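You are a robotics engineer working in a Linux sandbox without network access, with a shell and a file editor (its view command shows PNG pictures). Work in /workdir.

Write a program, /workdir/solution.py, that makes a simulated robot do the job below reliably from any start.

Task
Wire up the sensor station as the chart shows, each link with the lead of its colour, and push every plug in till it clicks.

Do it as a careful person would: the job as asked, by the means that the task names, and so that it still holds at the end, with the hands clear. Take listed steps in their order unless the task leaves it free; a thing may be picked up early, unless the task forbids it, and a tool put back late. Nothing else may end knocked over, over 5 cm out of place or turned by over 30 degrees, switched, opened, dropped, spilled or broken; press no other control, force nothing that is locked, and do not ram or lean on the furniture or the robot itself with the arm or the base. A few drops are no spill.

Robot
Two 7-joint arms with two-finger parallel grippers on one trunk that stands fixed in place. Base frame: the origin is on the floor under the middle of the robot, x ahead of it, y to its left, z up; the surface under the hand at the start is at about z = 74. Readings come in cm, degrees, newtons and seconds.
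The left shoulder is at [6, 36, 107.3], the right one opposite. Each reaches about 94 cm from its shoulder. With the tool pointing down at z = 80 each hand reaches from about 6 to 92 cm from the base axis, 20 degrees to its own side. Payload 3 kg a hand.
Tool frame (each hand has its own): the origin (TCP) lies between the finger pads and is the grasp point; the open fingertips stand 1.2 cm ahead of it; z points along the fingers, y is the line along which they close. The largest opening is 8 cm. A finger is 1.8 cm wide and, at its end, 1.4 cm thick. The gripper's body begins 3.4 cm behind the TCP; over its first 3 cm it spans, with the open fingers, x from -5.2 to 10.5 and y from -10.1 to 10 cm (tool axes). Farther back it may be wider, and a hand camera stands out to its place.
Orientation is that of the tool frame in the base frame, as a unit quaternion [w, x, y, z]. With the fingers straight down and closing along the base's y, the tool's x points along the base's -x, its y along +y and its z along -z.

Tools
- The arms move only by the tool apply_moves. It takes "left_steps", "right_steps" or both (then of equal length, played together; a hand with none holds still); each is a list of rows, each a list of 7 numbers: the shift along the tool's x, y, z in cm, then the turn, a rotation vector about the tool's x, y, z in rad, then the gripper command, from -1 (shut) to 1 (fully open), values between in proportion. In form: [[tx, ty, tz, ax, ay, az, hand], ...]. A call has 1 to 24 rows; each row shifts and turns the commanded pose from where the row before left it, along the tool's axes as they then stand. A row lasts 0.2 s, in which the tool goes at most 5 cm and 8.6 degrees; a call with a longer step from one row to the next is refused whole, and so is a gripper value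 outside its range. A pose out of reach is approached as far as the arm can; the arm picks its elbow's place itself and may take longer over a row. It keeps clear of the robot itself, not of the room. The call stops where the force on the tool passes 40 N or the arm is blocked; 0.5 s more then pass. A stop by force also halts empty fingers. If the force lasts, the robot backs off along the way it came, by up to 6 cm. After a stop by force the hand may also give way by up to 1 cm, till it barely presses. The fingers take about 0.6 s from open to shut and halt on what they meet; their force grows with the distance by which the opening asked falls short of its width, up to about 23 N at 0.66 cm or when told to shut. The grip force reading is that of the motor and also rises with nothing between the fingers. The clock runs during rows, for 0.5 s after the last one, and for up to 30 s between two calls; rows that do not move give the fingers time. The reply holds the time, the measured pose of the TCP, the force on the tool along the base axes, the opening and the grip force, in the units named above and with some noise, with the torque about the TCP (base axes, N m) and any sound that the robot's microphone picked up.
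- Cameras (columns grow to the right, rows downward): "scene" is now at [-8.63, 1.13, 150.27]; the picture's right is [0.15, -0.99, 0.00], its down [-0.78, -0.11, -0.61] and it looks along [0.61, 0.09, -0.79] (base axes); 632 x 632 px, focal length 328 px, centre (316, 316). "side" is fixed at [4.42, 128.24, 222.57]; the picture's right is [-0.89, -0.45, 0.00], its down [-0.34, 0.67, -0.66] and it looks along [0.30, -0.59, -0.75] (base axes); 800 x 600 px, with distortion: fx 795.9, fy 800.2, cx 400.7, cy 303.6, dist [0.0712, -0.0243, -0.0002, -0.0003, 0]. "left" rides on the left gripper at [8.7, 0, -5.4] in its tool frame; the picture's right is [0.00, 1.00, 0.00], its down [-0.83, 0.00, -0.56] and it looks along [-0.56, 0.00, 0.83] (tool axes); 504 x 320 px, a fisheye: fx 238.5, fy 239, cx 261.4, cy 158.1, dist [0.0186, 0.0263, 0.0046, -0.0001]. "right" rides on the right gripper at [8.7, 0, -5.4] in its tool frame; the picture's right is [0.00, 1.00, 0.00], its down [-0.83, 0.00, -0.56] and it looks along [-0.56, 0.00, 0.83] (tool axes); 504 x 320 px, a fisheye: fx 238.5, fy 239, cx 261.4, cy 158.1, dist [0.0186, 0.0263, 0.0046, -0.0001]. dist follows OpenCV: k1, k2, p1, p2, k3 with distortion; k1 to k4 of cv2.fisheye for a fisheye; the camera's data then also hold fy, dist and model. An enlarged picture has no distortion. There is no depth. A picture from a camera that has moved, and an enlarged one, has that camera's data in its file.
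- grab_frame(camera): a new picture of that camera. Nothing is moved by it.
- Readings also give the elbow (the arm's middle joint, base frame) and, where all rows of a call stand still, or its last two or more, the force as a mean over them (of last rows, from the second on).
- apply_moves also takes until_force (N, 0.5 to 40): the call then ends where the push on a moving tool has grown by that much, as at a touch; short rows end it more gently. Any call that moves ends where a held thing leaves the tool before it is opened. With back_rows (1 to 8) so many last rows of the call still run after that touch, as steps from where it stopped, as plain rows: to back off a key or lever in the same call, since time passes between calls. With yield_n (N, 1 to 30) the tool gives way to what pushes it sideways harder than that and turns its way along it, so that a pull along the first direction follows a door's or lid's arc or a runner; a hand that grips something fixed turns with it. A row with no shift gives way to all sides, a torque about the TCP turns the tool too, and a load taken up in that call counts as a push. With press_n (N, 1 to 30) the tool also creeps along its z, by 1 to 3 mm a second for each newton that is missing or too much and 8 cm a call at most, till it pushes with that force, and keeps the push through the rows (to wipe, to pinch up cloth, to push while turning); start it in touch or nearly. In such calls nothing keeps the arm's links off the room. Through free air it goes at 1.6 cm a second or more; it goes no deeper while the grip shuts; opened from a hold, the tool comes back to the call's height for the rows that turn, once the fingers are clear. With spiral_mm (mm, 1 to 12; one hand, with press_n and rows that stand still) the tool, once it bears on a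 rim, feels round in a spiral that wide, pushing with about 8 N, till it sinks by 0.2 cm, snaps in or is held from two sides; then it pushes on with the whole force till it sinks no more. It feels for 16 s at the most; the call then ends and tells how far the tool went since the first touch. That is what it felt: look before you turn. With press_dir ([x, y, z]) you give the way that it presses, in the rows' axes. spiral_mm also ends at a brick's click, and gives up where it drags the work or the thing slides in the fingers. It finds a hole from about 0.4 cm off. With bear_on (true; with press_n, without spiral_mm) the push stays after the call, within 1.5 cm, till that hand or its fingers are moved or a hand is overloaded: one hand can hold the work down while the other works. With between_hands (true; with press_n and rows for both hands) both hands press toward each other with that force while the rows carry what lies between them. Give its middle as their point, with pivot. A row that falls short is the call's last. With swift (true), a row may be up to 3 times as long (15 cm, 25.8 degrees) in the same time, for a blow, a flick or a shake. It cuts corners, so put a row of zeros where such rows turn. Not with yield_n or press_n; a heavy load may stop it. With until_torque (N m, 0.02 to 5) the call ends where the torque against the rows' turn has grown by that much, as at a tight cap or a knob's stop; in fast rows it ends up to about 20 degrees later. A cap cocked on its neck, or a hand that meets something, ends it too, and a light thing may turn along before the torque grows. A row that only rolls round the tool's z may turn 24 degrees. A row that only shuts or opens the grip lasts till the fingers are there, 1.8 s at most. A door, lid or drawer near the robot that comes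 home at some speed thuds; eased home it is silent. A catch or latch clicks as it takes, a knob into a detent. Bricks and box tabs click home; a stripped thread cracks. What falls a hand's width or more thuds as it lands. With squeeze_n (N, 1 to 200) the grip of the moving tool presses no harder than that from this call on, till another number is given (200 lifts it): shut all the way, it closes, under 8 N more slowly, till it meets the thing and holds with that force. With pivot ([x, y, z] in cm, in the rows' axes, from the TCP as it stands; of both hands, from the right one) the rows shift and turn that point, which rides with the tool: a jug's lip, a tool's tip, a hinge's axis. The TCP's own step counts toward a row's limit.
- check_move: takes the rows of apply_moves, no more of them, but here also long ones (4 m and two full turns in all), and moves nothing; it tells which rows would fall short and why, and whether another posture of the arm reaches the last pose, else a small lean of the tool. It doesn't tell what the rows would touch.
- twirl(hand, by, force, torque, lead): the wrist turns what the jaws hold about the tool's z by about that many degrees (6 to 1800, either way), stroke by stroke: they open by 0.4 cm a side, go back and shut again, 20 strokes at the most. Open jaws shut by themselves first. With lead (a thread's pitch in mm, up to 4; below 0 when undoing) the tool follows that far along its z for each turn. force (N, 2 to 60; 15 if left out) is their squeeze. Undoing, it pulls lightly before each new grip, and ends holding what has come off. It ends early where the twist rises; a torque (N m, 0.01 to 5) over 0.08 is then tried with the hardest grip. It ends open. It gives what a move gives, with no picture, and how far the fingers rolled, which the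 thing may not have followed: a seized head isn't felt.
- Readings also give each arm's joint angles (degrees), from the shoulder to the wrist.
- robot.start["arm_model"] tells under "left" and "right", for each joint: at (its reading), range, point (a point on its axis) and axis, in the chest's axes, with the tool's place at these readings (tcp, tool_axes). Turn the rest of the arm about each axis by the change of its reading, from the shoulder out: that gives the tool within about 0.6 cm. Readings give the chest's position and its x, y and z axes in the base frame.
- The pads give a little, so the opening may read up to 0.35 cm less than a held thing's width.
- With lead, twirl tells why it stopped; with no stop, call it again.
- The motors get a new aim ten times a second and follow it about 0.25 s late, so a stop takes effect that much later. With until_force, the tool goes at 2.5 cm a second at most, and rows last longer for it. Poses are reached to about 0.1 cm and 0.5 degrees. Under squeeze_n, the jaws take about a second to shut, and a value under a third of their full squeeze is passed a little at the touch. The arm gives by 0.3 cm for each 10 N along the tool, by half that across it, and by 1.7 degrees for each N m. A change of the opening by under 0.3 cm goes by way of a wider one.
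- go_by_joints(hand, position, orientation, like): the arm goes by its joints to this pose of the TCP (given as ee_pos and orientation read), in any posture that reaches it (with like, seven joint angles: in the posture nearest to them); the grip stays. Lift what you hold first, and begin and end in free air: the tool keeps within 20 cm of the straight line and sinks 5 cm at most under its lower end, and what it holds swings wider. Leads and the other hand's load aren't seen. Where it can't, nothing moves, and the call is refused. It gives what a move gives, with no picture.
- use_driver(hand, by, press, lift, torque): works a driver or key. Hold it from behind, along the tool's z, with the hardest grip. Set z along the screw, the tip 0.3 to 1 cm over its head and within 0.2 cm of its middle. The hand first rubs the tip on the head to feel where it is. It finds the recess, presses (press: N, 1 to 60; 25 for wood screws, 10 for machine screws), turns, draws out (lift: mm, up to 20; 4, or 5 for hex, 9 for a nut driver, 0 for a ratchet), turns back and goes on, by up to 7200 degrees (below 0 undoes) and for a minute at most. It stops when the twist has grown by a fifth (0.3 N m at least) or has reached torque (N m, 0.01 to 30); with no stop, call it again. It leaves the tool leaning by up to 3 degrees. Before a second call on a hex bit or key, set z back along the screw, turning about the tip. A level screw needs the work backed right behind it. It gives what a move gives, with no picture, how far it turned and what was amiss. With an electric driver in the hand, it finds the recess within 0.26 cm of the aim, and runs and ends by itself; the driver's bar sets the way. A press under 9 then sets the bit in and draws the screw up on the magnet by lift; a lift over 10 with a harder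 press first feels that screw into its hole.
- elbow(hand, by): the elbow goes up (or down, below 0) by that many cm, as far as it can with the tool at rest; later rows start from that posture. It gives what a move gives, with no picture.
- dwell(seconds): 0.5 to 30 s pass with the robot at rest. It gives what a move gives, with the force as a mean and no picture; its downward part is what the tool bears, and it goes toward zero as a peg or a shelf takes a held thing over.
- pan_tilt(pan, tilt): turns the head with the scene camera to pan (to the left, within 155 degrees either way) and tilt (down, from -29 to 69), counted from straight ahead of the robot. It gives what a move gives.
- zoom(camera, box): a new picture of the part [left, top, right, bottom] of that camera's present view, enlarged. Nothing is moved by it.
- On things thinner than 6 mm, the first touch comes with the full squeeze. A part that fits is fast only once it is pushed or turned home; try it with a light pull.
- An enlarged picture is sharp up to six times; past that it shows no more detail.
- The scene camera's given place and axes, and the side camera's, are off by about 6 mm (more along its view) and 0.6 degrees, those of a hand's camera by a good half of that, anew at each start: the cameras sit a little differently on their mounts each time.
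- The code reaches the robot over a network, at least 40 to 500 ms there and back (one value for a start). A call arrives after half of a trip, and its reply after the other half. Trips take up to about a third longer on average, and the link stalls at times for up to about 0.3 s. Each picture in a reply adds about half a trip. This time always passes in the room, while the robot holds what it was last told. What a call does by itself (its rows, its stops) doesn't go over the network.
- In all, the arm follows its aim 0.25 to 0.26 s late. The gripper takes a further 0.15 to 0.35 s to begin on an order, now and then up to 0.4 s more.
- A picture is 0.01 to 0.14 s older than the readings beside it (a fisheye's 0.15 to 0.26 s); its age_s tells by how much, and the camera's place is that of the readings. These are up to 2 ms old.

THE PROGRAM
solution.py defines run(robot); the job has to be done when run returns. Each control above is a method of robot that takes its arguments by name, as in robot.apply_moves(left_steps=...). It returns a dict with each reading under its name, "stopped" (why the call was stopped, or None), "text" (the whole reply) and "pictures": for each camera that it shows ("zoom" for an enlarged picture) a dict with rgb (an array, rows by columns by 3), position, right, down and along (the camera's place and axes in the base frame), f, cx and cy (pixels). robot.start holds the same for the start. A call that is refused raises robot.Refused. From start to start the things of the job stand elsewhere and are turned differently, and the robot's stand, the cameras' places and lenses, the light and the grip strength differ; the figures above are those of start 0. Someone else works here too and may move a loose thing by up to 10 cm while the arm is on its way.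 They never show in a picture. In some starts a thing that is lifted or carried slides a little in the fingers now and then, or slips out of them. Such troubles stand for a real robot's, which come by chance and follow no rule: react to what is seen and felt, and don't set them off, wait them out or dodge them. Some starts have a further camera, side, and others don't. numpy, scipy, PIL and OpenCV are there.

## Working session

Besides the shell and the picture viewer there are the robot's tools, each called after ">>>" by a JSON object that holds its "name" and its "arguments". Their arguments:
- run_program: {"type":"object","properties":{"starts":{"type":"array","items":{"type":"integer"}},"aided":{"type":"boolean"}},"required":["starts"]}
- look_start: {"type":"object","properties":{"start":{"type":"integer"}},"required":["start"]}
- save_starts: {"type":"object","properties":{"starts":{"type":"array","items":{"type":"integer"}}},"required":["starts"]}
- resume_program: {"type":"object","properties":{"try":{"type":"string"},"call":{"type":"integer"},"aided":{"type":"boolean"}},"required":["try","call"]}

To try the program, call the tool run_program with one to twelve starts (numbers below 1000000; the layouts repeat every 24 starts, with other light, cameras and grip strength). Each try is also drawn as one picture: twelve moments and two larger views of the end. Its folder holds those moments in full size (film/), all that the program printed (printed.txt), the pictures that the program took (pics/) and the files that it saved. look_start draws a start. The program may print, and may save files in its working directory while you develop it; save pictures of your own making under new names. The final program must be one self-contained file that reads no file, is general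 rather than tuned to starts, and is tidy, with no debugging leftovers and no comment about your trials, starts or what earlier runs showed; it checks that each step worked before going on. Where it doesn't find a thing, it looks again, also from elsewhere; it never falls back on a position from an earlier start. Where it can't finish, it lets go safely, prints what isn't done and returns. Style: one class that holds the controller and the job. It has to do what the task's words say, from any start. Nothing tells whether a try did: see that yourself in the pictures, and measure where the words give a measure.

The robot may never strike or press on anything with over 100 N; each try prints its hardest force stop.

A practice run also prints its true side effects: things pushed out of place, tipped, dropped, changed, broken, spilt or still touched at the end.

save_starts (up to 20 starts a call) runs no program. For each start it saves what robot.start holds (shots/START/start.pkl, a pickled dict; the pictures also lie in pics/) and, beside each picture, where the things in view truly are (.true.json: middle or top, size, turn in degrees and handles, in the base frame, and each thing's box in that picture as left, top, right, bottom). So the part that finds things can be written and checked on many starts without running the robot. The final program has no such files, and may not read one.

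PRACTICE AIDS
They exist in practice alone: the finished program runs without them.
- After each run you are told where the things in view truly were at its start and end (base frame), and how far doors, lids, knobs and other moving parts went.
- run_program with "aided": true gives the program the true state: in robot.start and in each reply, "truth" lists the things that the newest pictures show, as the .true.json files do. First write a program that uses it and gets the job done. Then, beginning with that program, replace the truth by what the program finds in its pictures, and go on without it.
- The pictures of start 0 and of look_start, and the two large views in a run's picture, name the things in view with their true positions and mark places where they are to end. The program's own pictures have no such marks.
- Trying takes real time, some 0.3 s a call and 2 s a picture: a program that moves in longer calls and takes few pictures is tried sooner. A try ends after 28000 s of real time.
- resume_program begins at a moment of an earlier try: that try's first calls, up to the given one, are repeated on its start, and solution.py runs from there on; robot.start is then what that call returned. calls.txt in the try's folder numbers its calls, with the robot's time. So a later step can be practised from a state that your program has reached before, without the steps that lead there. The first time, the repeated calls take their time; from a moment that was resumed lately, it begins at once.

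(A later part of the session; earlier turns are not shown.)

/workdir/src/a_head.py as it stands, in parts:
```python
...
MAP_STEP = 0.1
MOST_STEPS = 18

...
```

```bash
cd /workdir && cat src/c_camera.py src/e_leads.py
```

```text
    # ----------------------------------------------------------------- cameras

    @staticmethod
    def camera_axes(picture):
        return np.stack([picture["right"], picture["down"], picture["along"]], -1)

    @classmethod
    def corrected(cls, picture, error):
        """The picture with its camera shifted and turned by an error given in the camera's axes."""
        axes = cls.camera_axes(picture)
        right, down, along = (axes @ Rotation.from_rotvec(error[3:]).as_matrix()).T
        return dict(picture, position=picture["position"] + axes @ error[:3], right=right, down=down, along=along)

    @classmethod
    def project(cls, picture, points):
        local = (np.asarray(points, float) - picture["position"]) @ cls.camera_axes(picture)
        if picture.get("model") == "fisheye":
            radius = np.maximum(np.linalg.norm(local[..., :2], axis=-1), 1e-9)
            angle = np.arctan2(radius, local[..., 2])
            scale = angle * np.polyval(np.r_[picture["dist"][::-1], 1.0], angle ** 2) / radius
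        else:
            scale = 1.0 / np.maximum(local[..., 2], 1e-3)
        return local[..., :2] * scale[..., None] * picture["f"] + [picture["cx"], picture["cy"]]

    @staticmethod
    def sample(image, pixels, outside=0.0):
        """The image's values at pixels given as (column, row) in the last axis."""
        flat = np.clip(pixels.reshape(-1, 2), -1e4, 1e4).astype(np.float32) - 0.5
        padded = np.vstack([flat, np.zeros((-len(flat) % 1024, 2), np.float32)]).reshape(-1, 1024, 2)
        values = cv2.remap(image, padded, None, cv2.INTER_LINEAR, borderValue=(outside,) * 4)
        return values.reshape(-1, *image.shape[2:])[:len(flat)].reshape(*pixels.shape[:-1], *image.shape[2:])

    @classmethod
    def colours_at(cls, pictures, points):
        """The colours of points, each from the picture that has it most central; NaN where none has it."""
        colours = np.full(points.shape, np.nan, np.float32)
        best = np.full(points.shape[:-1], 0.497)
        for picture in pictures:
            pixels = cls.project(picture, points)
            offside = np.abs(pixels / picture["rgb"].shape[1::-1] - 0.5).max(-1)
            better = offside < best
            colours[better] = cls.sample(picture["rgb"].astype(np.float32), pixels)[better]
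            best = np.minimum(best, offside)
        return colours

    @staticmethod
    def plane(corner, right, down, size, step):
        """A grid of points on a plane, as rows and columns."""
        columns, rows = (np.arange(round(length / step)) * step for length in size)
        return corner + columns[None, :, None] * right + rows[:, None, None] * down

    def hand_lens(self, hand):
        """The hand's camera in the tool's own axes."""
        lens = dict(self.state["pictures"][hand])
        place, axes = self.pose(hand)
        lens["position"] = lens["position"] - place
        return dict(lens, **{key: axes.T @ lens[key] for key in ("position", "right", "down", "along")})

    def turn_head(self, pan, tilt):
        self.call("pan_tilt", pan=pan, tilt=tilt)
        self.lenses["scene"] = self.call("grab_frame", camera="scene")["pictures"]["scene"]

    def zoom(self, camera, points):
        """An enlarged picture that takes in the points."""
        lens, free_side = self.lenses[camera], -UP
        if camera in HANDS:
            place, axes = self.pose(camera)
            points = (np.asarray(points) - place) @ axes
            free_side = axes @ [0.68, 0.0, 0.73]    # the fingers hide what lies on the other side
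        pixels = self.project(lens, points).reshape(-1, 2)
        size = np.array(lens["rgb"].shape[1::-1])
        half = np.clip(np.ptp(pixels, axis=0).max() / 2, size.max() / 12, size.min() / 2)
        middle = np.clip((pixels.min(0) + pixels.max(0)) / 2, half, size - half)
        box = [int(x) for x in np.r_[middle - half, middle + half]]
        picture = self.call("zoom", camera=camera, box=box)["pictures"]["zoom"]
        return self.corrected({**picture, "free side": free_side}, self.mount_error[camera])

    def aim(self, hand, target, yaw, tilt, distance, elevation):
        """The stance from which the hand's camera sees the target from this far and this high."""
        elevation = np.radians(elevation)
        eye = target + distance * (UP * np.sin(elevation) - self.heading(yaw) * np.cos(elevation))
        return eye - self.tool_axes(yaw, tilt) @ self.lenses[hand]["position"], yaw, tilt

    @staticmethod
    def corners(middle, *half):
        return np.asarray(middle) + np.array(half) * (np.indices((2, 2, 2)).reshape(3, -1).T * 2 - 1)


    # ------------------------------------------------------- finding the leads

    @staticmethod
    def tint(rgb):
        """The colour without its brightness."""
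        logs = np.log(rgb + 8.0)
        return logs[..., [0, 2]] - logs[..., 1:2]

    @staticmethod
    def likeness(tints, wanted):
        """How far tints, counted from the bench's, agree with the wanted one, from 0 to 1."""
        ratio = (tints[..., 0] + 1j * tints[..., 1]) / complex(*wanted)
        off = np.abs(np.angle(ratio, deg=True))
        return (np.clip(ratio.real / 0.75, 0, 1) * np.clip((29.0 - off) / 14.0, 0, 1)).astype(np.float32)

    @staticmethod
    def cells(view, points):
        """Where the top view shows the points."""
        eye, corner = view["eye"], view["corner"]
        flat = eye + (points - eye) * ((corner[2] - eye[2]) / (points[..., 2:] - eye[2]))
        return (flat - corner)[..., :2] / MAP_STEP + 0.5

    def inland(self, points):
        """How far points lie inside the bench's edge."""
        return -(points[..., :2] @ self.edges[:, :2].T + self.edges[:, 2]).max(-1)

    def outline_bench(self, grid, colours, seen):
        """Keeps the bench's edges and the leads' tints as they stand out from its own."""
        middle = seen & (np.abs(self.local(grid)[..., 0]) < 15.0)
        tints, light = self.tint(colours), colours.sum(-1)
        self.bench_tint = np.median(tints[middle], 0)
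        top = seen & (np.linalg.norm(tints - self.bench_tint, axis=-1) < 0.12) & (light > 0.8 * np.median(light[middle]))
        top = cv2.morphologyEx(top.astype(np.uint8), cv2.MORPH_OPEN, np.ones((15, 15), np.uint8))
        _, parts, sizes, _ = cv2.connectedComponentsWithStats(top)
        top = (top > 0) & (sizes[parts, cv2.CC_STAT_AREA] * MAP_STEP ** 2 > 300.0)
        self.edges = ConvexHull(grid[::5, ::5][top[::5, ::5], :2]).equations
        for link in self.links:
            link["tint"] = self.tint(link["colour"]) - self.bench_tint

    def top_view(self, pictures, middle, half):
        """Maps of the bench from pictures taken at one place: each lead, bare metal, and anything at all."""
        corner = np.r_[middle[:2] - half, self.bench + CABLE_R]
        grid = self.plane(corner, np.eye(3)[0], np.eye(3)[1], 2 * np.asarray(half), MAP_STEP)
        view = {"corner": corner, "eye": pictures[0]["position"], "pictures": pictures}
        colours = self.colours_at(pictures, grid)
        seen = np.isfinite(colours[..., 0]).astype(np.uint8)
        for low, high in self.solids:
            box = self.world(self.corners((low + high) / 2, *((high - low) / 2 + 0.3)))
            box[:, 2] = np.minimum(box[:, 2], view["eye"][2] - 2.0)
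            cv2.fillConvexPoly(seen, cv2.convexHull(self.cells(view, box).astype(np.int32)), 0)
        seen = (seen > 0) & ((grid - view["eye"]) @ pictures[0]["free side"] > 0)
        colours = np.nan_to_num(colours)
        if self.edges is None:
            self.outline_bench(grid, colours, seen)
        seen &= self.inland(grid[:, :, :2]) > 0.3
        tints = self.tint(colours)
        own = np.median(tints[seen], 0) if seen.any() else np.ones(2)
        tints = (tints - own) * seen[..., None]
        view["leads"] = [self.likeness(tints, link["tint"]) for link in self.links]
        view["seen"] = seen.astype(np.float32)
        view["metal"] = self.likeness(tints, -0.7 * own)
        view["things"] = np.clip(np.linalg.norm(tints, axis=-1) / 0.4, 0, 1).astype(np.float32)
        return view

    def look(self):
        """A top view of the whole bench, from the head."""
        self.park()
        pictures = [self.zoom("scene", self.corners(self.world([2, v, self.bench]), 27, 23, 0)) for v in (-44, 0, 44)]
        return self.top_view(pictures, self.world([2, 0, 0]), (29.0, 68.0))

    def look_down(self, hand, middle, half):
        """A top view of a patch of the bench, from a hand."""
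        return self.top_view([self.zoom(hand, self.corners(middle, half, half, 0))], middle, (1.5 * half,) * 2)

    def looks_from_hands(self):
        """Top views of the bench beside and before the station, one after another, from the hands."""
        for hand in HANDS:
            for u, v, yaw in ((12.0, 36.0, -50.0), (-6.0, 46.0, 0.0), (-10.0, 14.0, 0.0)):
                middle = self.world([u, v * SIDE[hand], self.bench])
                self.travel(hand, self.aim(hand, middle, self.facing + yaw * SIDE[hand], 0.0, 36.0, 65.0), rest=2)
                yield self.look_down(hand, middle, 17.0)
            self.park()

    def holds_lead(self, view, index, socket):
        """Whether the head's view shows a plug of that lead in the socket."""
        place = self.sockets[socket]
        face = self.plane(place + 1.5 * (self.across + UP), -self.across, -UP, (3.0, 3.0), 0.05)
        hole = self.ring_match(self.colours_at(view["pictures"], face), 0.05)[24:37, 24:37].max()
        body = self.colours_at(view["pictures"], place + (PLUG_SPOTS["body"] - [FRONT, 0, 0]) @ self.frame.T)
        return hole < 0.75 and self.likeness(self.tint(body) - self.bench_tint, self.links[index]["tint"]).mean() > 0.25

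    def other_leads(self, view, index, plugged=None):
        """The map of all leads but this one; with plugged, of those alone that are, or aren't, wired up."""
        return np.max([0 * view["metal"]] + [lead for other, lead in enumerate(view["leads"]) if other != index
                                             and plugged in (None, not self.open_sockets(other))], 0)

    def buried(self, view, index, traces):
        """How much of a lead's traced cable lies under other loose leads."""
        others, total = self.other_leads(view, index, False), 0.0
        for trace in traces:
            cells = self.cells(view, np.linspace(trace[2:-3], trace[3:-2], 10, endpoint=False))
            total += 0.1 * np.maximum(self.sample(others, cells) - self.sample(view["leads"][index], cells), 0).sum()
        return total

    def plug_match(self, view, index, places, yaws):
        """How well the view agrees with a plug of that lead at each place and yaw, from 0 to 1."""
        axis = self.heading(yaws)
        side = self.unit(np.cross(axis, view["eye"] - places))
        frames = np.stack(np.broadcast_arrays(axis, side, np.cross(side, axis)), -2)
        lead, metal = view["leads"][index], view["metal"]

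        def values(image, part):
            return self.sample(image, self.cells(view, places[..., None, :] + PLUG_SPOTS[part] @ frames))

        def clear(part):
            return (values(view["seen"], part) - np.maximum(values(lead, part), values(metal, part))).mean(-1)

        parts = [values(lead, "body").mean(-1), values(lead, "tail").mean(-1), values(metal, "metal").mean(-1),
                 clear("beside"), clear("ahead"), clear("behind")]
        return np.prod([(0.05 + 0.95 * part) ** power for part, power in zip(parts, PLUG_WEIGHTS)], 0)

    def find_plugs(self, view, index):
        """The plugs of a lead that lie on the bench, as (place, yaw, match), the surest first."""
        thick = cv2.GaussianBlur(view["leads"][index], (0, 0), 0.4 / MAP_STEP)[::3, ::3]
        spots = np.argwhere(thick > 0.6)
        spots = spots[np.argsort(-thick[tuple(spots.T)])[:600], ::-1] * 3 * MAP_STEP
        if not len(spots):
            return []
        yaws = np.tile(np.arange(-180.0, 180.0, 12.0), (len(spots), 1))
        bodies = view["corner"] + np.c_[spots, np.zeros(len(spots))]
        bodies += (view["eye"] - bodies) * (PLUG_R - CABLE_R) / (view["eye"][2] - view["corner"][2])
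        places = (bodies[:, None] + 0.5 * self.heading(yaws)).reshape(-1, 3)
        yaws = yaws.ravel()
        match = self.plug_match(view, index, places, yaws)
        nudges = np.indices((5, 5, 5)).reshape(3, -1).T - 2.0
        plugs = []
        while match.max() > 0.45 and len(plugs) < 6:
            place, yaw = places[match.argmax()], yaws[match.argmax()]
            match[np.linalg.norm(places - place, axis=-1) < 1.0] = 0
            for size in (0.2, 0.1, 0.05):
                near, turned = place + size * nudges * [1, 1, 0], yaw + 20.0 * size * nudges[:, 2]
                fine = self.plug_match(view, index, near, turned)
                weight = np.maximum(fine - 0.98 * fine.max(), 0) + 1e-9
                place, yaw = np.average(near, 0, weight), np.average(turned, 0, weight)
            offsets = (places - place) @ self.tool_axes(yaw, 0.0)
            match[(np.abs(offsets[:, 0]) < 4.0) & (np.abs(offsets[:, 1]) < 1.1)] = 0
            plugs.append((place, self.wrap(yaw), fine.max()))
        plugs.sort(key=lambda plug: -plug[2])
        return [plug for k, plug in enumerate(plugs) if plug[2] > PLUG_SURE
                and all(np.linalg.norm(plug[0] - surer[0]) > 1.2 for surer in plugs[:k])]

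    def trace(self, view, index, start, yaws):
        """Follows a lead's cable from a point on it, setting out along one of the yaws; a point to each cm."""
        ridge = cv2.GaussianBlur(view["leads"][index], (0, 0), 0.15 / MAP_STEP)
        yaws, turns = np.atleast_1d(yaws).astype(float), np.arange(-32.0, 33.0, 4.0)
        paths = np.tile(np.r_[start[:2], view["corner"][2]], (len(yaws), 1, 1))
        scores, best, best_score = np.zeros(len(yaws)), paths[0], 0.0
        for _ in range(int(LEAD_LENGTH) - 5):
            yaws = yaws[:, None] + turns
            steps = paths[:, -1, None, None] + self.heading(yaws)[:, :, None] * np.array([[0.33], [0.67], [1.0]])
            gains = self.sample(ridge, self.cells(view, steps)).mean(-1) - 0.3 - (turns / 70.0) ** 2
            scores, ends, yaws = (scores[:, None] + gains).ravel(), steps[:, :, -1].reshape(-1, 3), yaws.ravel()
            order = np.argsort(-scores)[:1000]
            _, firsts = np.unique(np.round(np.c_[ends[order, :2] / 0.2, yaws[order] / 8.0]), axis=0, return_index=True)
            kept = order[np.sort(firsts)[:150]]
            paths = np.concatenate([paths[kept // len(turns)], ends[kept, None]], 1)
            scores, yaws = scores[kept], yaws[kept]
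            if scores[0] > best_score:
                best, best_score = paths[0], scores[0]
            elif scores[0] < best_score - 1.5:
                break
        return best

    def loose_traces(self, view, index):
        """The stretches of a lead's cable that the view shows, the longest first."""
        lead = view["leads"][index]
        thin = cv2.GaussianBlur(lead, (0, 0), 0.2 / MAP_STEP) - cv2.GaussianBlur(lead, (0, 0), 0.6 / MAP_STEP)
        seeds = self.peaks(thin, 0.15, 31)[:40, ::-1] * MAP_STEP + view["corner"][:2]
        traces = []
        while len(seeds) and len(traces) < 8:
            half = self.trace(view, index, seeds[0], np.arange(0, 360, 20))
            whole = self.trace(view, index, half[-1], self.bearing(half[-2] - half[-1])) if len(half) > 1 else half
            traces.append(whole)
            seeds = seeds[np.linalg.norm(seeds[:, None] - np.vstack([half, whole])[:, :2], axis=-1).min(1) > 1.0]
        return sorted((trace for trace in traces if len(trace) >= 7), key=len, reverse=True)
```

```bash
cd /workdir && cat src/d_station.py; cat tmp/ed.py tmp/st.py tmp/seq.py tmp/t12.py tmp/lay.py tmp/rv.py; ls
```

```text
    # ------------------------------------------------------- station and chart

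    def set_sockets(self, sockets):
        """Keeps the sockets, ordered from right to left, and the station frame that they give."""
        self.sockets = sockets
        self.origin = sockets.mean(0) * [1, 1, 0]
        self.facing = -np.degrees(np.arctan(np.polyfit(sockets[:, 1], sockets[:, 0], 1)[0]))
        self.inward, self.across = self.heading(self.facing), self.heading(self.facing + 90.0)
        self.frame = np.stack([self.inward, self.across, UP], -1)
        first, last = self.local(sockets[[0, -1]])[:, 1]
        level = sockets[:, 2].mean()
        self.bench = bench = level - SOCKET_RISE
        self.solids = np.array([
            [[0.0, first - 3.3, bench], [6.4, last + 3.3, level + 4.0]],     # modules
            [[2.6, first - 1.7, bench], [5.8, last + 1.7, level + 8.5]],     # what stands on them
            [[6.1, first - 4.5, bench], [10.6, last + 4.5, level + 2.2]],    # rail
            [[10.5, first - 4.2, bench], [14.0, last + 4.2, bench + 1.0]],  # its feet
            [[14.3, first + 0.3, bench], [37.0, last - 0.3, level + 4.3]],   # the chart's plinth
            [[15.5, first + 1.0, bench], [37.0, last - 1.0, level + 31.0]],  # chart
        ])

    def local(self, points):
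        return (points - self.origin) @ self.frame

    def world(self, points):
        return np.asarray(points, float) @ self.frame.T + self.origin

    @staticmethod
    def ring_match(colours, step):
        """How much each place of a front view looks like a socket: a dark hole in an even ring."""
        grey = np.nan_to_num(colours).mean(-1)
        half = int(RING_R / step) + 1
        radius = np.hypot(*np.mgrid[-half:half + 1, -half:half + 1]) * step
        weight = np.clip((0.9 * RING_R - radius) / step + 0.5, 0, 1)
        weight /= weight.sum()
        shape = np.clip((radius - HOLE_R) / max(step, 0.1) + 0.5, 0, 1)
        shape -= np.sum(shape * weight)
        shape /= np.sqrt(np.sum(shape ** 2 * weight))
        mean = cv2.filter2D(grey, -1, weight)
        spread = np.maximum(cv2.filter2D(grey ** 2, -1, weight) - mean ** 2, 0)
        return cv2.filter2D(grey, -1, shape * weight) / np.sqrt(spread + 30.0)

    @staticmethod
    def peaks(image, least, apart):
        """Rows and columns of the image's peaks, the highest first."""
        top = cv2.dilate(image, np.ones((apart, apart), np.uint8))
        found = np.argwhere((image >= top) & (image > least))
        return found[np.argsort(-image[tuple(found.T)])]

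    def socket_row(self, pictures):
        """The longest level row of sockets in the scene camera's pictures."""
        eye, step = pictures[0]["position"], 0.08
        grid = self.plane(np.array([70.0, 75.0, 94.0]), -np.array([0, 1.0, 0]), -UP, (135.0, 36.0), step)
        colours = self.colours_at(pictures, grid)
        match = np.max([self.ring_match(colours, step * scale) for scale in (0.85, 1.0, 1.18)], 0)
        found = self.peaks(match, 0.72, 31)[:60]
        rays = grid[tuple(found.T)] - eye
        points = eye + rays * ((BENCH_Z + SOCKET_RISE - eye[2]) / rays[:, 2:])
        best, best_score = points[:0], 0.0
        for i, j in zip(*np.triu_indices(len(points), 1)):
            line = self.unit(points[j] - points[i])
            near = np.flatnonzero(np.abs(np.cross(points - points[i], line)[:, 2]) < 0.35)
            near = near[np.argsort(points[near, 1])]
            for run in np.split(near, np.flatnonzero(np.diff(points[near, 1]) > 12.0) + 1):
                score = np.sum(match[tuple(found[run].T)] - 0.6)
                if abs(line[1]) > 0.85 and score > best_score:
                    best, best_score = points[run], score
        return best

    def sightings(self, picture, sockets, search):
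        """Where the picture shows the sockets, all about equally far off, as (picture, number, pixel)."""
        step, half = 0.05, search + RING_R + 1.0
        offsets = self.plane(half * (self.across + UP), -self.across, -UP, (2 * half, 2 * half), step)
        matches = [self.ring_match(self.colours_at([picture], socket + offsets), step) for socket in sockets]
        votes = sum(cv2.dilate(np.maximum(match - 0.6, 0), np.ones((33, 33), np.uint8)) for match in matches)
        votes[np.linalg.norm(offsets, axis=-1) > search] = 0
        near = np.linalg.norm(offsets - offsets[votes >= votes.max()].mean(0), axis=-1) < 1.8
        found = []
        for number, (socket, match) in enumerate(zip(sockets, matches)):
            weight = np.maximum(match[near] - (match[near].max() - 0.1), 0)
            if match[near].max() > 0.8:
                found.append((picture, number, self.project(picture, socket + np.average(offsets[near], 0, weight))))
        return found

    @staticmethod
    def word_image(colours):
        """The print on a plain patch, cut out and scaled to one size, for comparing words."""
        grey = np.nan_to_num(colours).mean(-1).astype(np.float32)
        ink = np.abs(grey - np.median(np.r_[grey[0], grey[-1], grey[:, 0], grey[:, -1]]))
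        ink = np.clip(ink / max(np.percentile(ink, 97), 1.0), 0, 1)
        rows = np.flatnonzero((ink > 0.5).mean(1) > 0.08)
        rows = max(np.split(rows, np.flatnonzero(np.diff(rows) > 1) + 1), key=len)
        if len(rows) < 3:
            return np.zeros((24, 120), np.float32)
        ink = ink[rows[0]:rows[-1] + 1]
        columns = np.flatnonzero((ink > 0.5).any(0))
        word = cv2.resize(ink[:, columns[0]:columns[-1] + 1], (120, 24), interpolation=cv2.INTER_AREA)
        word = cv2.GaussianBlur(word, (0, 0), 1.2)
        word -= word.mean()
        return word / max(np.linalg.norm(word), 1e-6)

    def chart_links(self, picture):
        """The chart's links: the words in the two boxes and the colour of the line between them."""
        rgb = picture["rgb"].astype(np.float32)
        darkest = cv2.GaussianBlur(rgb.min(-1), (0, 0), 0.6)
        paper = cv2.morphologyEx(darkest, cv2.MORPH_CLOSE, np.ones((21, 21), np.uint8))
        bright = (darkest > 0.8 * paper).astype(np.uint8)
        boxes = []
        contours, nesting = cv2.findContours(bright, cv2.RETR_CCOMP, cv2.CHAIN_APPROX_NONE)
        for contour, (_, _, child, parent) in zip(contours, nesting[0]):
            area = cv2.contourArea(contour)
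            if parent >= 0 or child < 0 or not 0.002 < area / bright.size < 0.05:
                continue
            quad = cv2.approxPolyDP(contour, 0.03 * cv2.arcLength(contour, True), True)[:, 0]
            if len(quad) != 4 or abs(cv2.contourArea(quad) / area - 1) > 0.15:
                continue
            quad = quad[np.argsort(quad[:, 0])]
            quad = np.vstack([side[np.argsort(side[:, 1])] for side in (quad[:2], quad[2:])]).astype(np.float32)
            flat = cv2.getPerspectiveTransform(quad, np.float32([[0, 0], [0, 100], [240, 0], [240, 100]]))
            word = self.word_image(cv2.warpPerspective(rgb, flat, (240, 100))[12:-12, 7:-7])
            boxes.append((quad[:2].mean(0), quad[2:].mean(0), word))
        links = []
        for _, start, first_word in sorted(boxes, key=lambda box: box[1][1]):
            for end, _, second_word in boxes:
                if end[0] - start[0] < 20:
                    continue
                line = start + np.linspace(0.1, 0.9, 40)[:, None] * (end - start) + 0.5
                band = line[:, None] + np.arange(-3, 4)[:, None] * [0, 1]
                shade = self.sample(darkest / np.maximum(paper, 1), band)
                if np.mean(shade.min(1) < 0.88) > 0.95:
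                    colour = np.median(self.sample(rgb, band[:, shade.mean(0).argmin()]), 0)
                    links.append({"words": (first_word, second_word), "colour": colour})
        return links

    def read_station(self):
        """Finds the sockets, reads the chart and matches its words with the sockets' labels."""
        self.park()
        for attempt, head in enumerate(((5.0, 42.0), (15.0, 36.0), (-5.0, 48.0))):
            self.turn_head(*head)
            sockets = self.socket_row([self.zoom("scene", self.corners([70, y, 78], 6, 22, 1))
                                       for y in (-28, 10, 48)])
            if len(sockets) < 2:
                continue
            self.set_sockets(sockets)
            margin = 2.0 + 5.0 * attempt
            chart = [[u, v * (self.solids[4, 1, 1] + margin), z] for v in (-1, 1)
                     for u, z in ((14, BENCH_Z + 8 - margin), (36, BENCH_Z + 34 + margin))]
            links = self.chart_links(self.zoom("scene", self.world(chart)))
            if not links or 2 * len(links) != len(sockets):
                continue
            pictures = [self.zoom("scene", part[:, None] + self.corners([0, 0, 0], 1, 4, 3))
                        for part in np.array_split(sockets, 2)]
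            labels = [self.word_image(self.colours_at(pictures, self.plane(
                socket + 2.55 * self.across + 3.3 * UP, -self.across, -UP, (5.1, 2.0), 0.025))) for socket in sockets]
            words = [word for link in links for word in link["words"]]
            alike = np.array([[np.sum(word * label) for label in labels] for word in words])
            rows, chosen = linear_sum_assignment(-alike)
            if alike[rows, chosen].min() > 0.45:
                self.links = [{"sockets": [int(s) for s in pair], "colour": link["colour"]}
                              for link, pair in zip(links, chosen.reshape(-1, 2))]
                return pictures
        raise RuntimeError("the chart and the sockets' labels could not be read")

    def adjust(self, found, sockets, socket_doubt, camera_doubt):
        """The camera's error and the sockets' places that best explain the sightings."""
        def misfit(x):
            places = sockets + x[6:].reshape(-1, 3)
            parts = [(self.project(self.corrected(picture, x[:6]), places[index]) - pixel) / (0.002 * picture["f"])
                     for picture, index, pixel in found]
            shifts = (places - sockets) / socket_doubt
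            return np.concatenate(parts + [x[:6] / camera_doubt, shifts.mean(0), 3.0 * np.diff(shifts, axis=0).ravel()])

        x = least_squares(misfit, np.zeros(6 + sockets.size), loss="soft_l1", x_scale="jac").x
        return x[:6], sockets + x[6:].reshape(-1, 3)

    def survey(self, scene_pictures):
        """Measures the sockets with the hands' cameras, and with them each camera's error."""
        sockets = self.sockets.copy()
        views = ((0, 15, 30, 40), (0, 22, 21, 28), (-30, 15, 23, 42), (30, 15, 23, 42), (0, 0, 23, 54),
                 (-15, 20, 26, 35), (15, 20, 26, 35), (0, 10, 27, 48))
        for hand, part in zip(("right", "left"), np.array_split(np.arange(len(sockets)), 2)):
            found, rough = [], self.sockets[part]
            for count, (yaw, *view) in enumerate(views, 1):
                self.move(hand, self.aim(hand, sockets[part].mean(0), self.facing + yaw, *view), rest=2)
                picture = self.zoom(hand, sockets[part][:, None] + self.corners([0, 0, 0], 1, 5 if count < 3 else 3, 2))
                found += self.sightings(picture, sockets[part], 4.5)
                error, sockets[part] = self.adjust(found, rough, 3.0, [0.3, 0.3, 0.5, 0.006, 0.006, 0.006])
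                fewest = np.bincount([number for _, number, _ in found], minlength=len(part)).min()
                if count >= 5 and fewest >= 4:
                    break
            if fewest < 2:
                raise RuntimeError(f"the {hand} hand's camera does not find the sockets")
            self.mount_error[hand] = error
            self.park()
        found = [sighting for picture in scene_pictures for sighting in self.sightings(picture, self.sockets, 1.0)]
        self.mount_error["scene"], _ = self.adjust(found, sockets, 0.01, [0.6, 0.6, 1.0, 0.01, 0.01, 0.01])
        self.set_sockets(sockets)

def sub(f,a,b,n=1):
    f='src/'+f; s=open(f).read(); assert s.count(a)>=1,(f,a); open(f,'w').write(s.replace(a,b) if n==0 else s.replace(a,b,n))
def between(f,start,end,new):
    f='src/'+f; s=open(f).read(); i=s.index(start); j=s.index(end,i) if end else len(s); open(f,'w').write(s[:i]+new+s[j:])
"""st.py prefix...: one line per step"""
import sys,glob,re
def r(m): return str(round(float(m.group(0))))
for p in sys.argv[1:]:
  for d in sorted(glob.glob(f'runs/{p}*')):
    print('==',d[5:]); cur=None
    for l in open(d+'/steps.txt'):
        l=l.rstrip()
        if l.startswith('#'):
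            if cur: print(cur)
            l=re.sub(r' 7[3-9]\.\d\]',']',l); l=re.sub(r' [01]\.\d\d\)$',')',l) if 'plug_in' in l else l
            l=re.sub(r'-?\d+\.\d+',r,l); l=re.sub(r' t\d+','',l).replace('plug_in V','PLUG').replace('left','L').replace('right','R').replace('[','').replace(']','').replace('looks_from_hands','hands')
            cur=l
        elif 'grasp' in l: cur+=' g'+('!' if 'False' in l else '')+l.split(' w ')[1]
        elif 'press' in l: cur+=' P' if 'True' in l else ' p!'
        elif ('hang_and' in l or ' carry' in l) and 'False' in l: cur+=' lost(w%s)'%l.split(' w ')[1]
        elif 'put_down' in l and 'PLUG' in cur: cur+=' down'
        elif 'heard' in l and l.split('heard: ')[1]!='snap': cur+=' <'+l.split('heard: ')[1]+'>'
        elif 'STOP' in l: cur=(cur or '')+' STOP:'+l.split(': ',1)[-1][:40]
        elif 'held' in l:
            m=re.search(r'\] \((-?[\d.]+)',l)
            if abs(float(m.group(1)))>4: cur+=' pitch'+m.group(1)
    print(cur)
"""seq.py run:side:view,view...: tiles rectified scene views"""
import sys; sys.path[:0]=['src','tmp']
from rv import *
ims=[]
for a in sys.argv[1:]:
  r,side,ns=a.split(':'); run=glob.glob(f'runs/{r}*')[0]
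  for n in map(int,ns.split(',')):
    w,v,pics,d=restore(run,n)
    g=w.plane(w.world([24,{'L':66,'R':8,'M':37}[side],74.2]),-w.across,-w.inward,(74,56),0.2)
    im=np.nan_to_num(w.colours_at(pics,g)).astype(np.uint8)[...,::-1].copy(); cv2.putText(im,f'{run[-2:]} v{n}',(4,16),0,.5,(0,255,255),1); ims.append(im)
while len(ims)%4: ims.append(ims[0]*0)
cv2.imwrite('tmp/a.png',np.vstack([np.hstack(ims[i:i+4]) for i in range(0,len(ims),4)]))
import sys; sys.path[:0]=['src','tmp']
from rv import *
ims=[]
for a in sys.argv[1:]:
  r,ns=a.split(':'); run=glob.glob(f'runs/{r}*')[0]
  for n in map(int,ns.split(',')):
    w,v,pics,d=restore(run,n); w.misses=[]; w.relaid=[]; out,t=plan(w,v); L=lambda p:w.local(p)[:2].round()
    g=w.plane(w.world([26,66,74.2]),-w.across,-w.inward,(132,50),0.27)
    im=np.nan_to_num(w.colours_at(pics,g)).astype(np.uint8)[...,::-1].copy(); cv2.putText(im,f'{run[-2:]} v{n}',(4,16),0,.5,(0,255,255),1); ims.append(im)
    px=lambda p:(int((66-w.local(p)[1])/.27),int((26-w.local(p)[0])/.27))
    def bar(s,c): cv2.line(im,px(s[0]-2.5*w.heading(s[1]+90)),px(s[0]+2.5*w.heading(s[1]+90)),c,2)
    if not out: print(run[-2:],n,'none',t)
    elif out[0][0]=='plug':
        _,i,h,p=out[0][1]; s=''; cv2.circle(im,px(p[0]),7,(0,0,255),1)
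        if not w.anchors(i): sc,k,top=w.first_socket(v,i,h); s=f'socket {k} top {L(top[0])} {sc:.0f}'; cv2.arrowedLine(im,px(top[0]),px(w.before(k)[0]),(255,255,0),1,tipLength=.05)
        print(run[-2:],n,'plug',i,h,L(p[0]),s,t)
    else:
        i,h,st,near,top,end=out[0][1]; print(run[-2:],n,'relay',i,h,L(st[0]),f'{st[1]:.0f} {st[2]:.0f} near {near:.0f} top',L(top[0]),f'z{top[0][2]-74:.0f} end',L(end[0]),f'{end[1]:.0f}',t)
        bar(st,(0,0,255)); bar(end,(255,0,0)); cv2.arrowedLine(im,px(top[0]),px(end[0]),(255,255,0),1,tipLength=.05)
while len(ims)%3: ims.append(ims[0]*0)
cv2.imwrite('tmp/a.png',np.vstack([np.hstack(ims[i:i+3]) for i in range(0,len(ims),3)]))
import sys,re; sys.path[:0]=['src','tmp']
from rv import *
for run in sorted(sum((glob.glob(f'runs/{a}*') for a in sys.argv[1:]),[])):
    L=open(run+'/steps.txt').read().splitlines(); log=pickle.load(open(run+'/log.pkl','rb'))
    for k,l in enumerate(L):
        if 'hang_and_lay' in l and 'True' in l:
            top=np.array(re.search(r'\(\[(.*?)\]',l).group(1).split(),float); s=int(re.search(r'\) (\d) ->',l).group(1))
            head=[x for x in L[:k] if ' plug_in ' in x][-1]; n=int(re.search(r' v(\d+) ',head).group(1)); idx=int(head.split()[5]); hand=head.split()[6]
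            nxt=[x for x in L[k:] if x.startswith('#')]
            if not nxt: continue
            m=int(re.search(r' v(\d+) ',nxt[0]).group(1)); w,v,pics,d=restore(run,m); P=w.find_plugs(v,idx)
            sg=np.sign(w.local(top)[1]-w.local(w.sockets[s])[1])
            print(run[-2:],'v%d'%n,hand[0],'sock v %.0f'%(sg*w.local(w.sockets[s])[1]),'top',(w.local(top)[:2]*[1,sg]).round(),'->',[((w.local(p[0])[:2]*[1,sg]).round().tolist(),round(sg*p[1])) for p in P])
"""rv.py run view...: replays saved views"""
import sys,time,os; sys.path[:0]=['src','tmp']
from io_ import *; import core
from core import *
from t5 import draw
def restore(run,n):
    d=pickle.load(open(f'{run}/view{n:02d}.pkl','rb')); w=Wiring(Fake(0)); vars(w).update(d['vars']); w.hand_points=Wiring(Fake(0)).hand_points
    k=len(d['pictures']); pics=[dict(p,rgb=zoom_at(run,d['call'],k-1-i)) for i,p in enumerate(d['pictures'])]
    return w,w.top_view(pics,d['middle'],d['half']),pics,d
def plan(w,v,drags=None):
    out=[]
    w.relay=lambda *a:out.append(('relay',a)); w.plug_in=lambda *a:out.append(('plug',a))
    t=time.time(); w.step(v); return out,round(time.time()-t,1)
if __name__=='__main__':
  run=glob.glob(f'runs/{sys.argv[1]}*')[0]; ims=[]
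  for n in map(int,sys.argv[2:]):
    w,v,pics,d=restore(run,n); P=[]; print('view',n,'call',d['call'],sorted(w.plugged))
    for i in range(4):
        if not w.open_sockets(i): continue
        pl=w.find_plugs(v,i); P+=pl
        for p in pl: print('  ',i,p[0][:2],f'{p[1]:.0f} m{p[2]:.2f}','marg',w.plug_margins(i,*p[:2]),'cover %.2f'%w.plug_cover(v,*p[:2]),'missed',w.missed(p[0]))
    if len(pics)>1: print('  ',F(plan(w,v)))
    im=draw(w,v,P,[])
    if len(pics)==1: im=np.hstack([cv2.resize(im,(504,504)),pics[0]['rgb'][::-1,::-1,::-1]])
    ims.append(im)
  W=max(i.shape[1] for i in ims); im=np.vstack([np.pad(i,((0,4),(0,W-i.shape[1]),(0,0))) for i in ims]); s=min(1,1100/im.shape[0],1000/W)
  cv2.imwrite('tmp/a.png',cv2.resize(im,None,fx=s,fy=s,interpolation=cv2.INTER_AREA))
__pycache__
build.sh
pics
runs
shots
solution.py
src
src_014
src_018
start0
tmp
```

```bash
cd /workdir && sed -i 's/^MOST_STEPS = 18/MOST_STEPS = 22/' src/a_head.py && ./build.sh dev_job.py && cp -r src src_019 && nproc
```

```text
2
```

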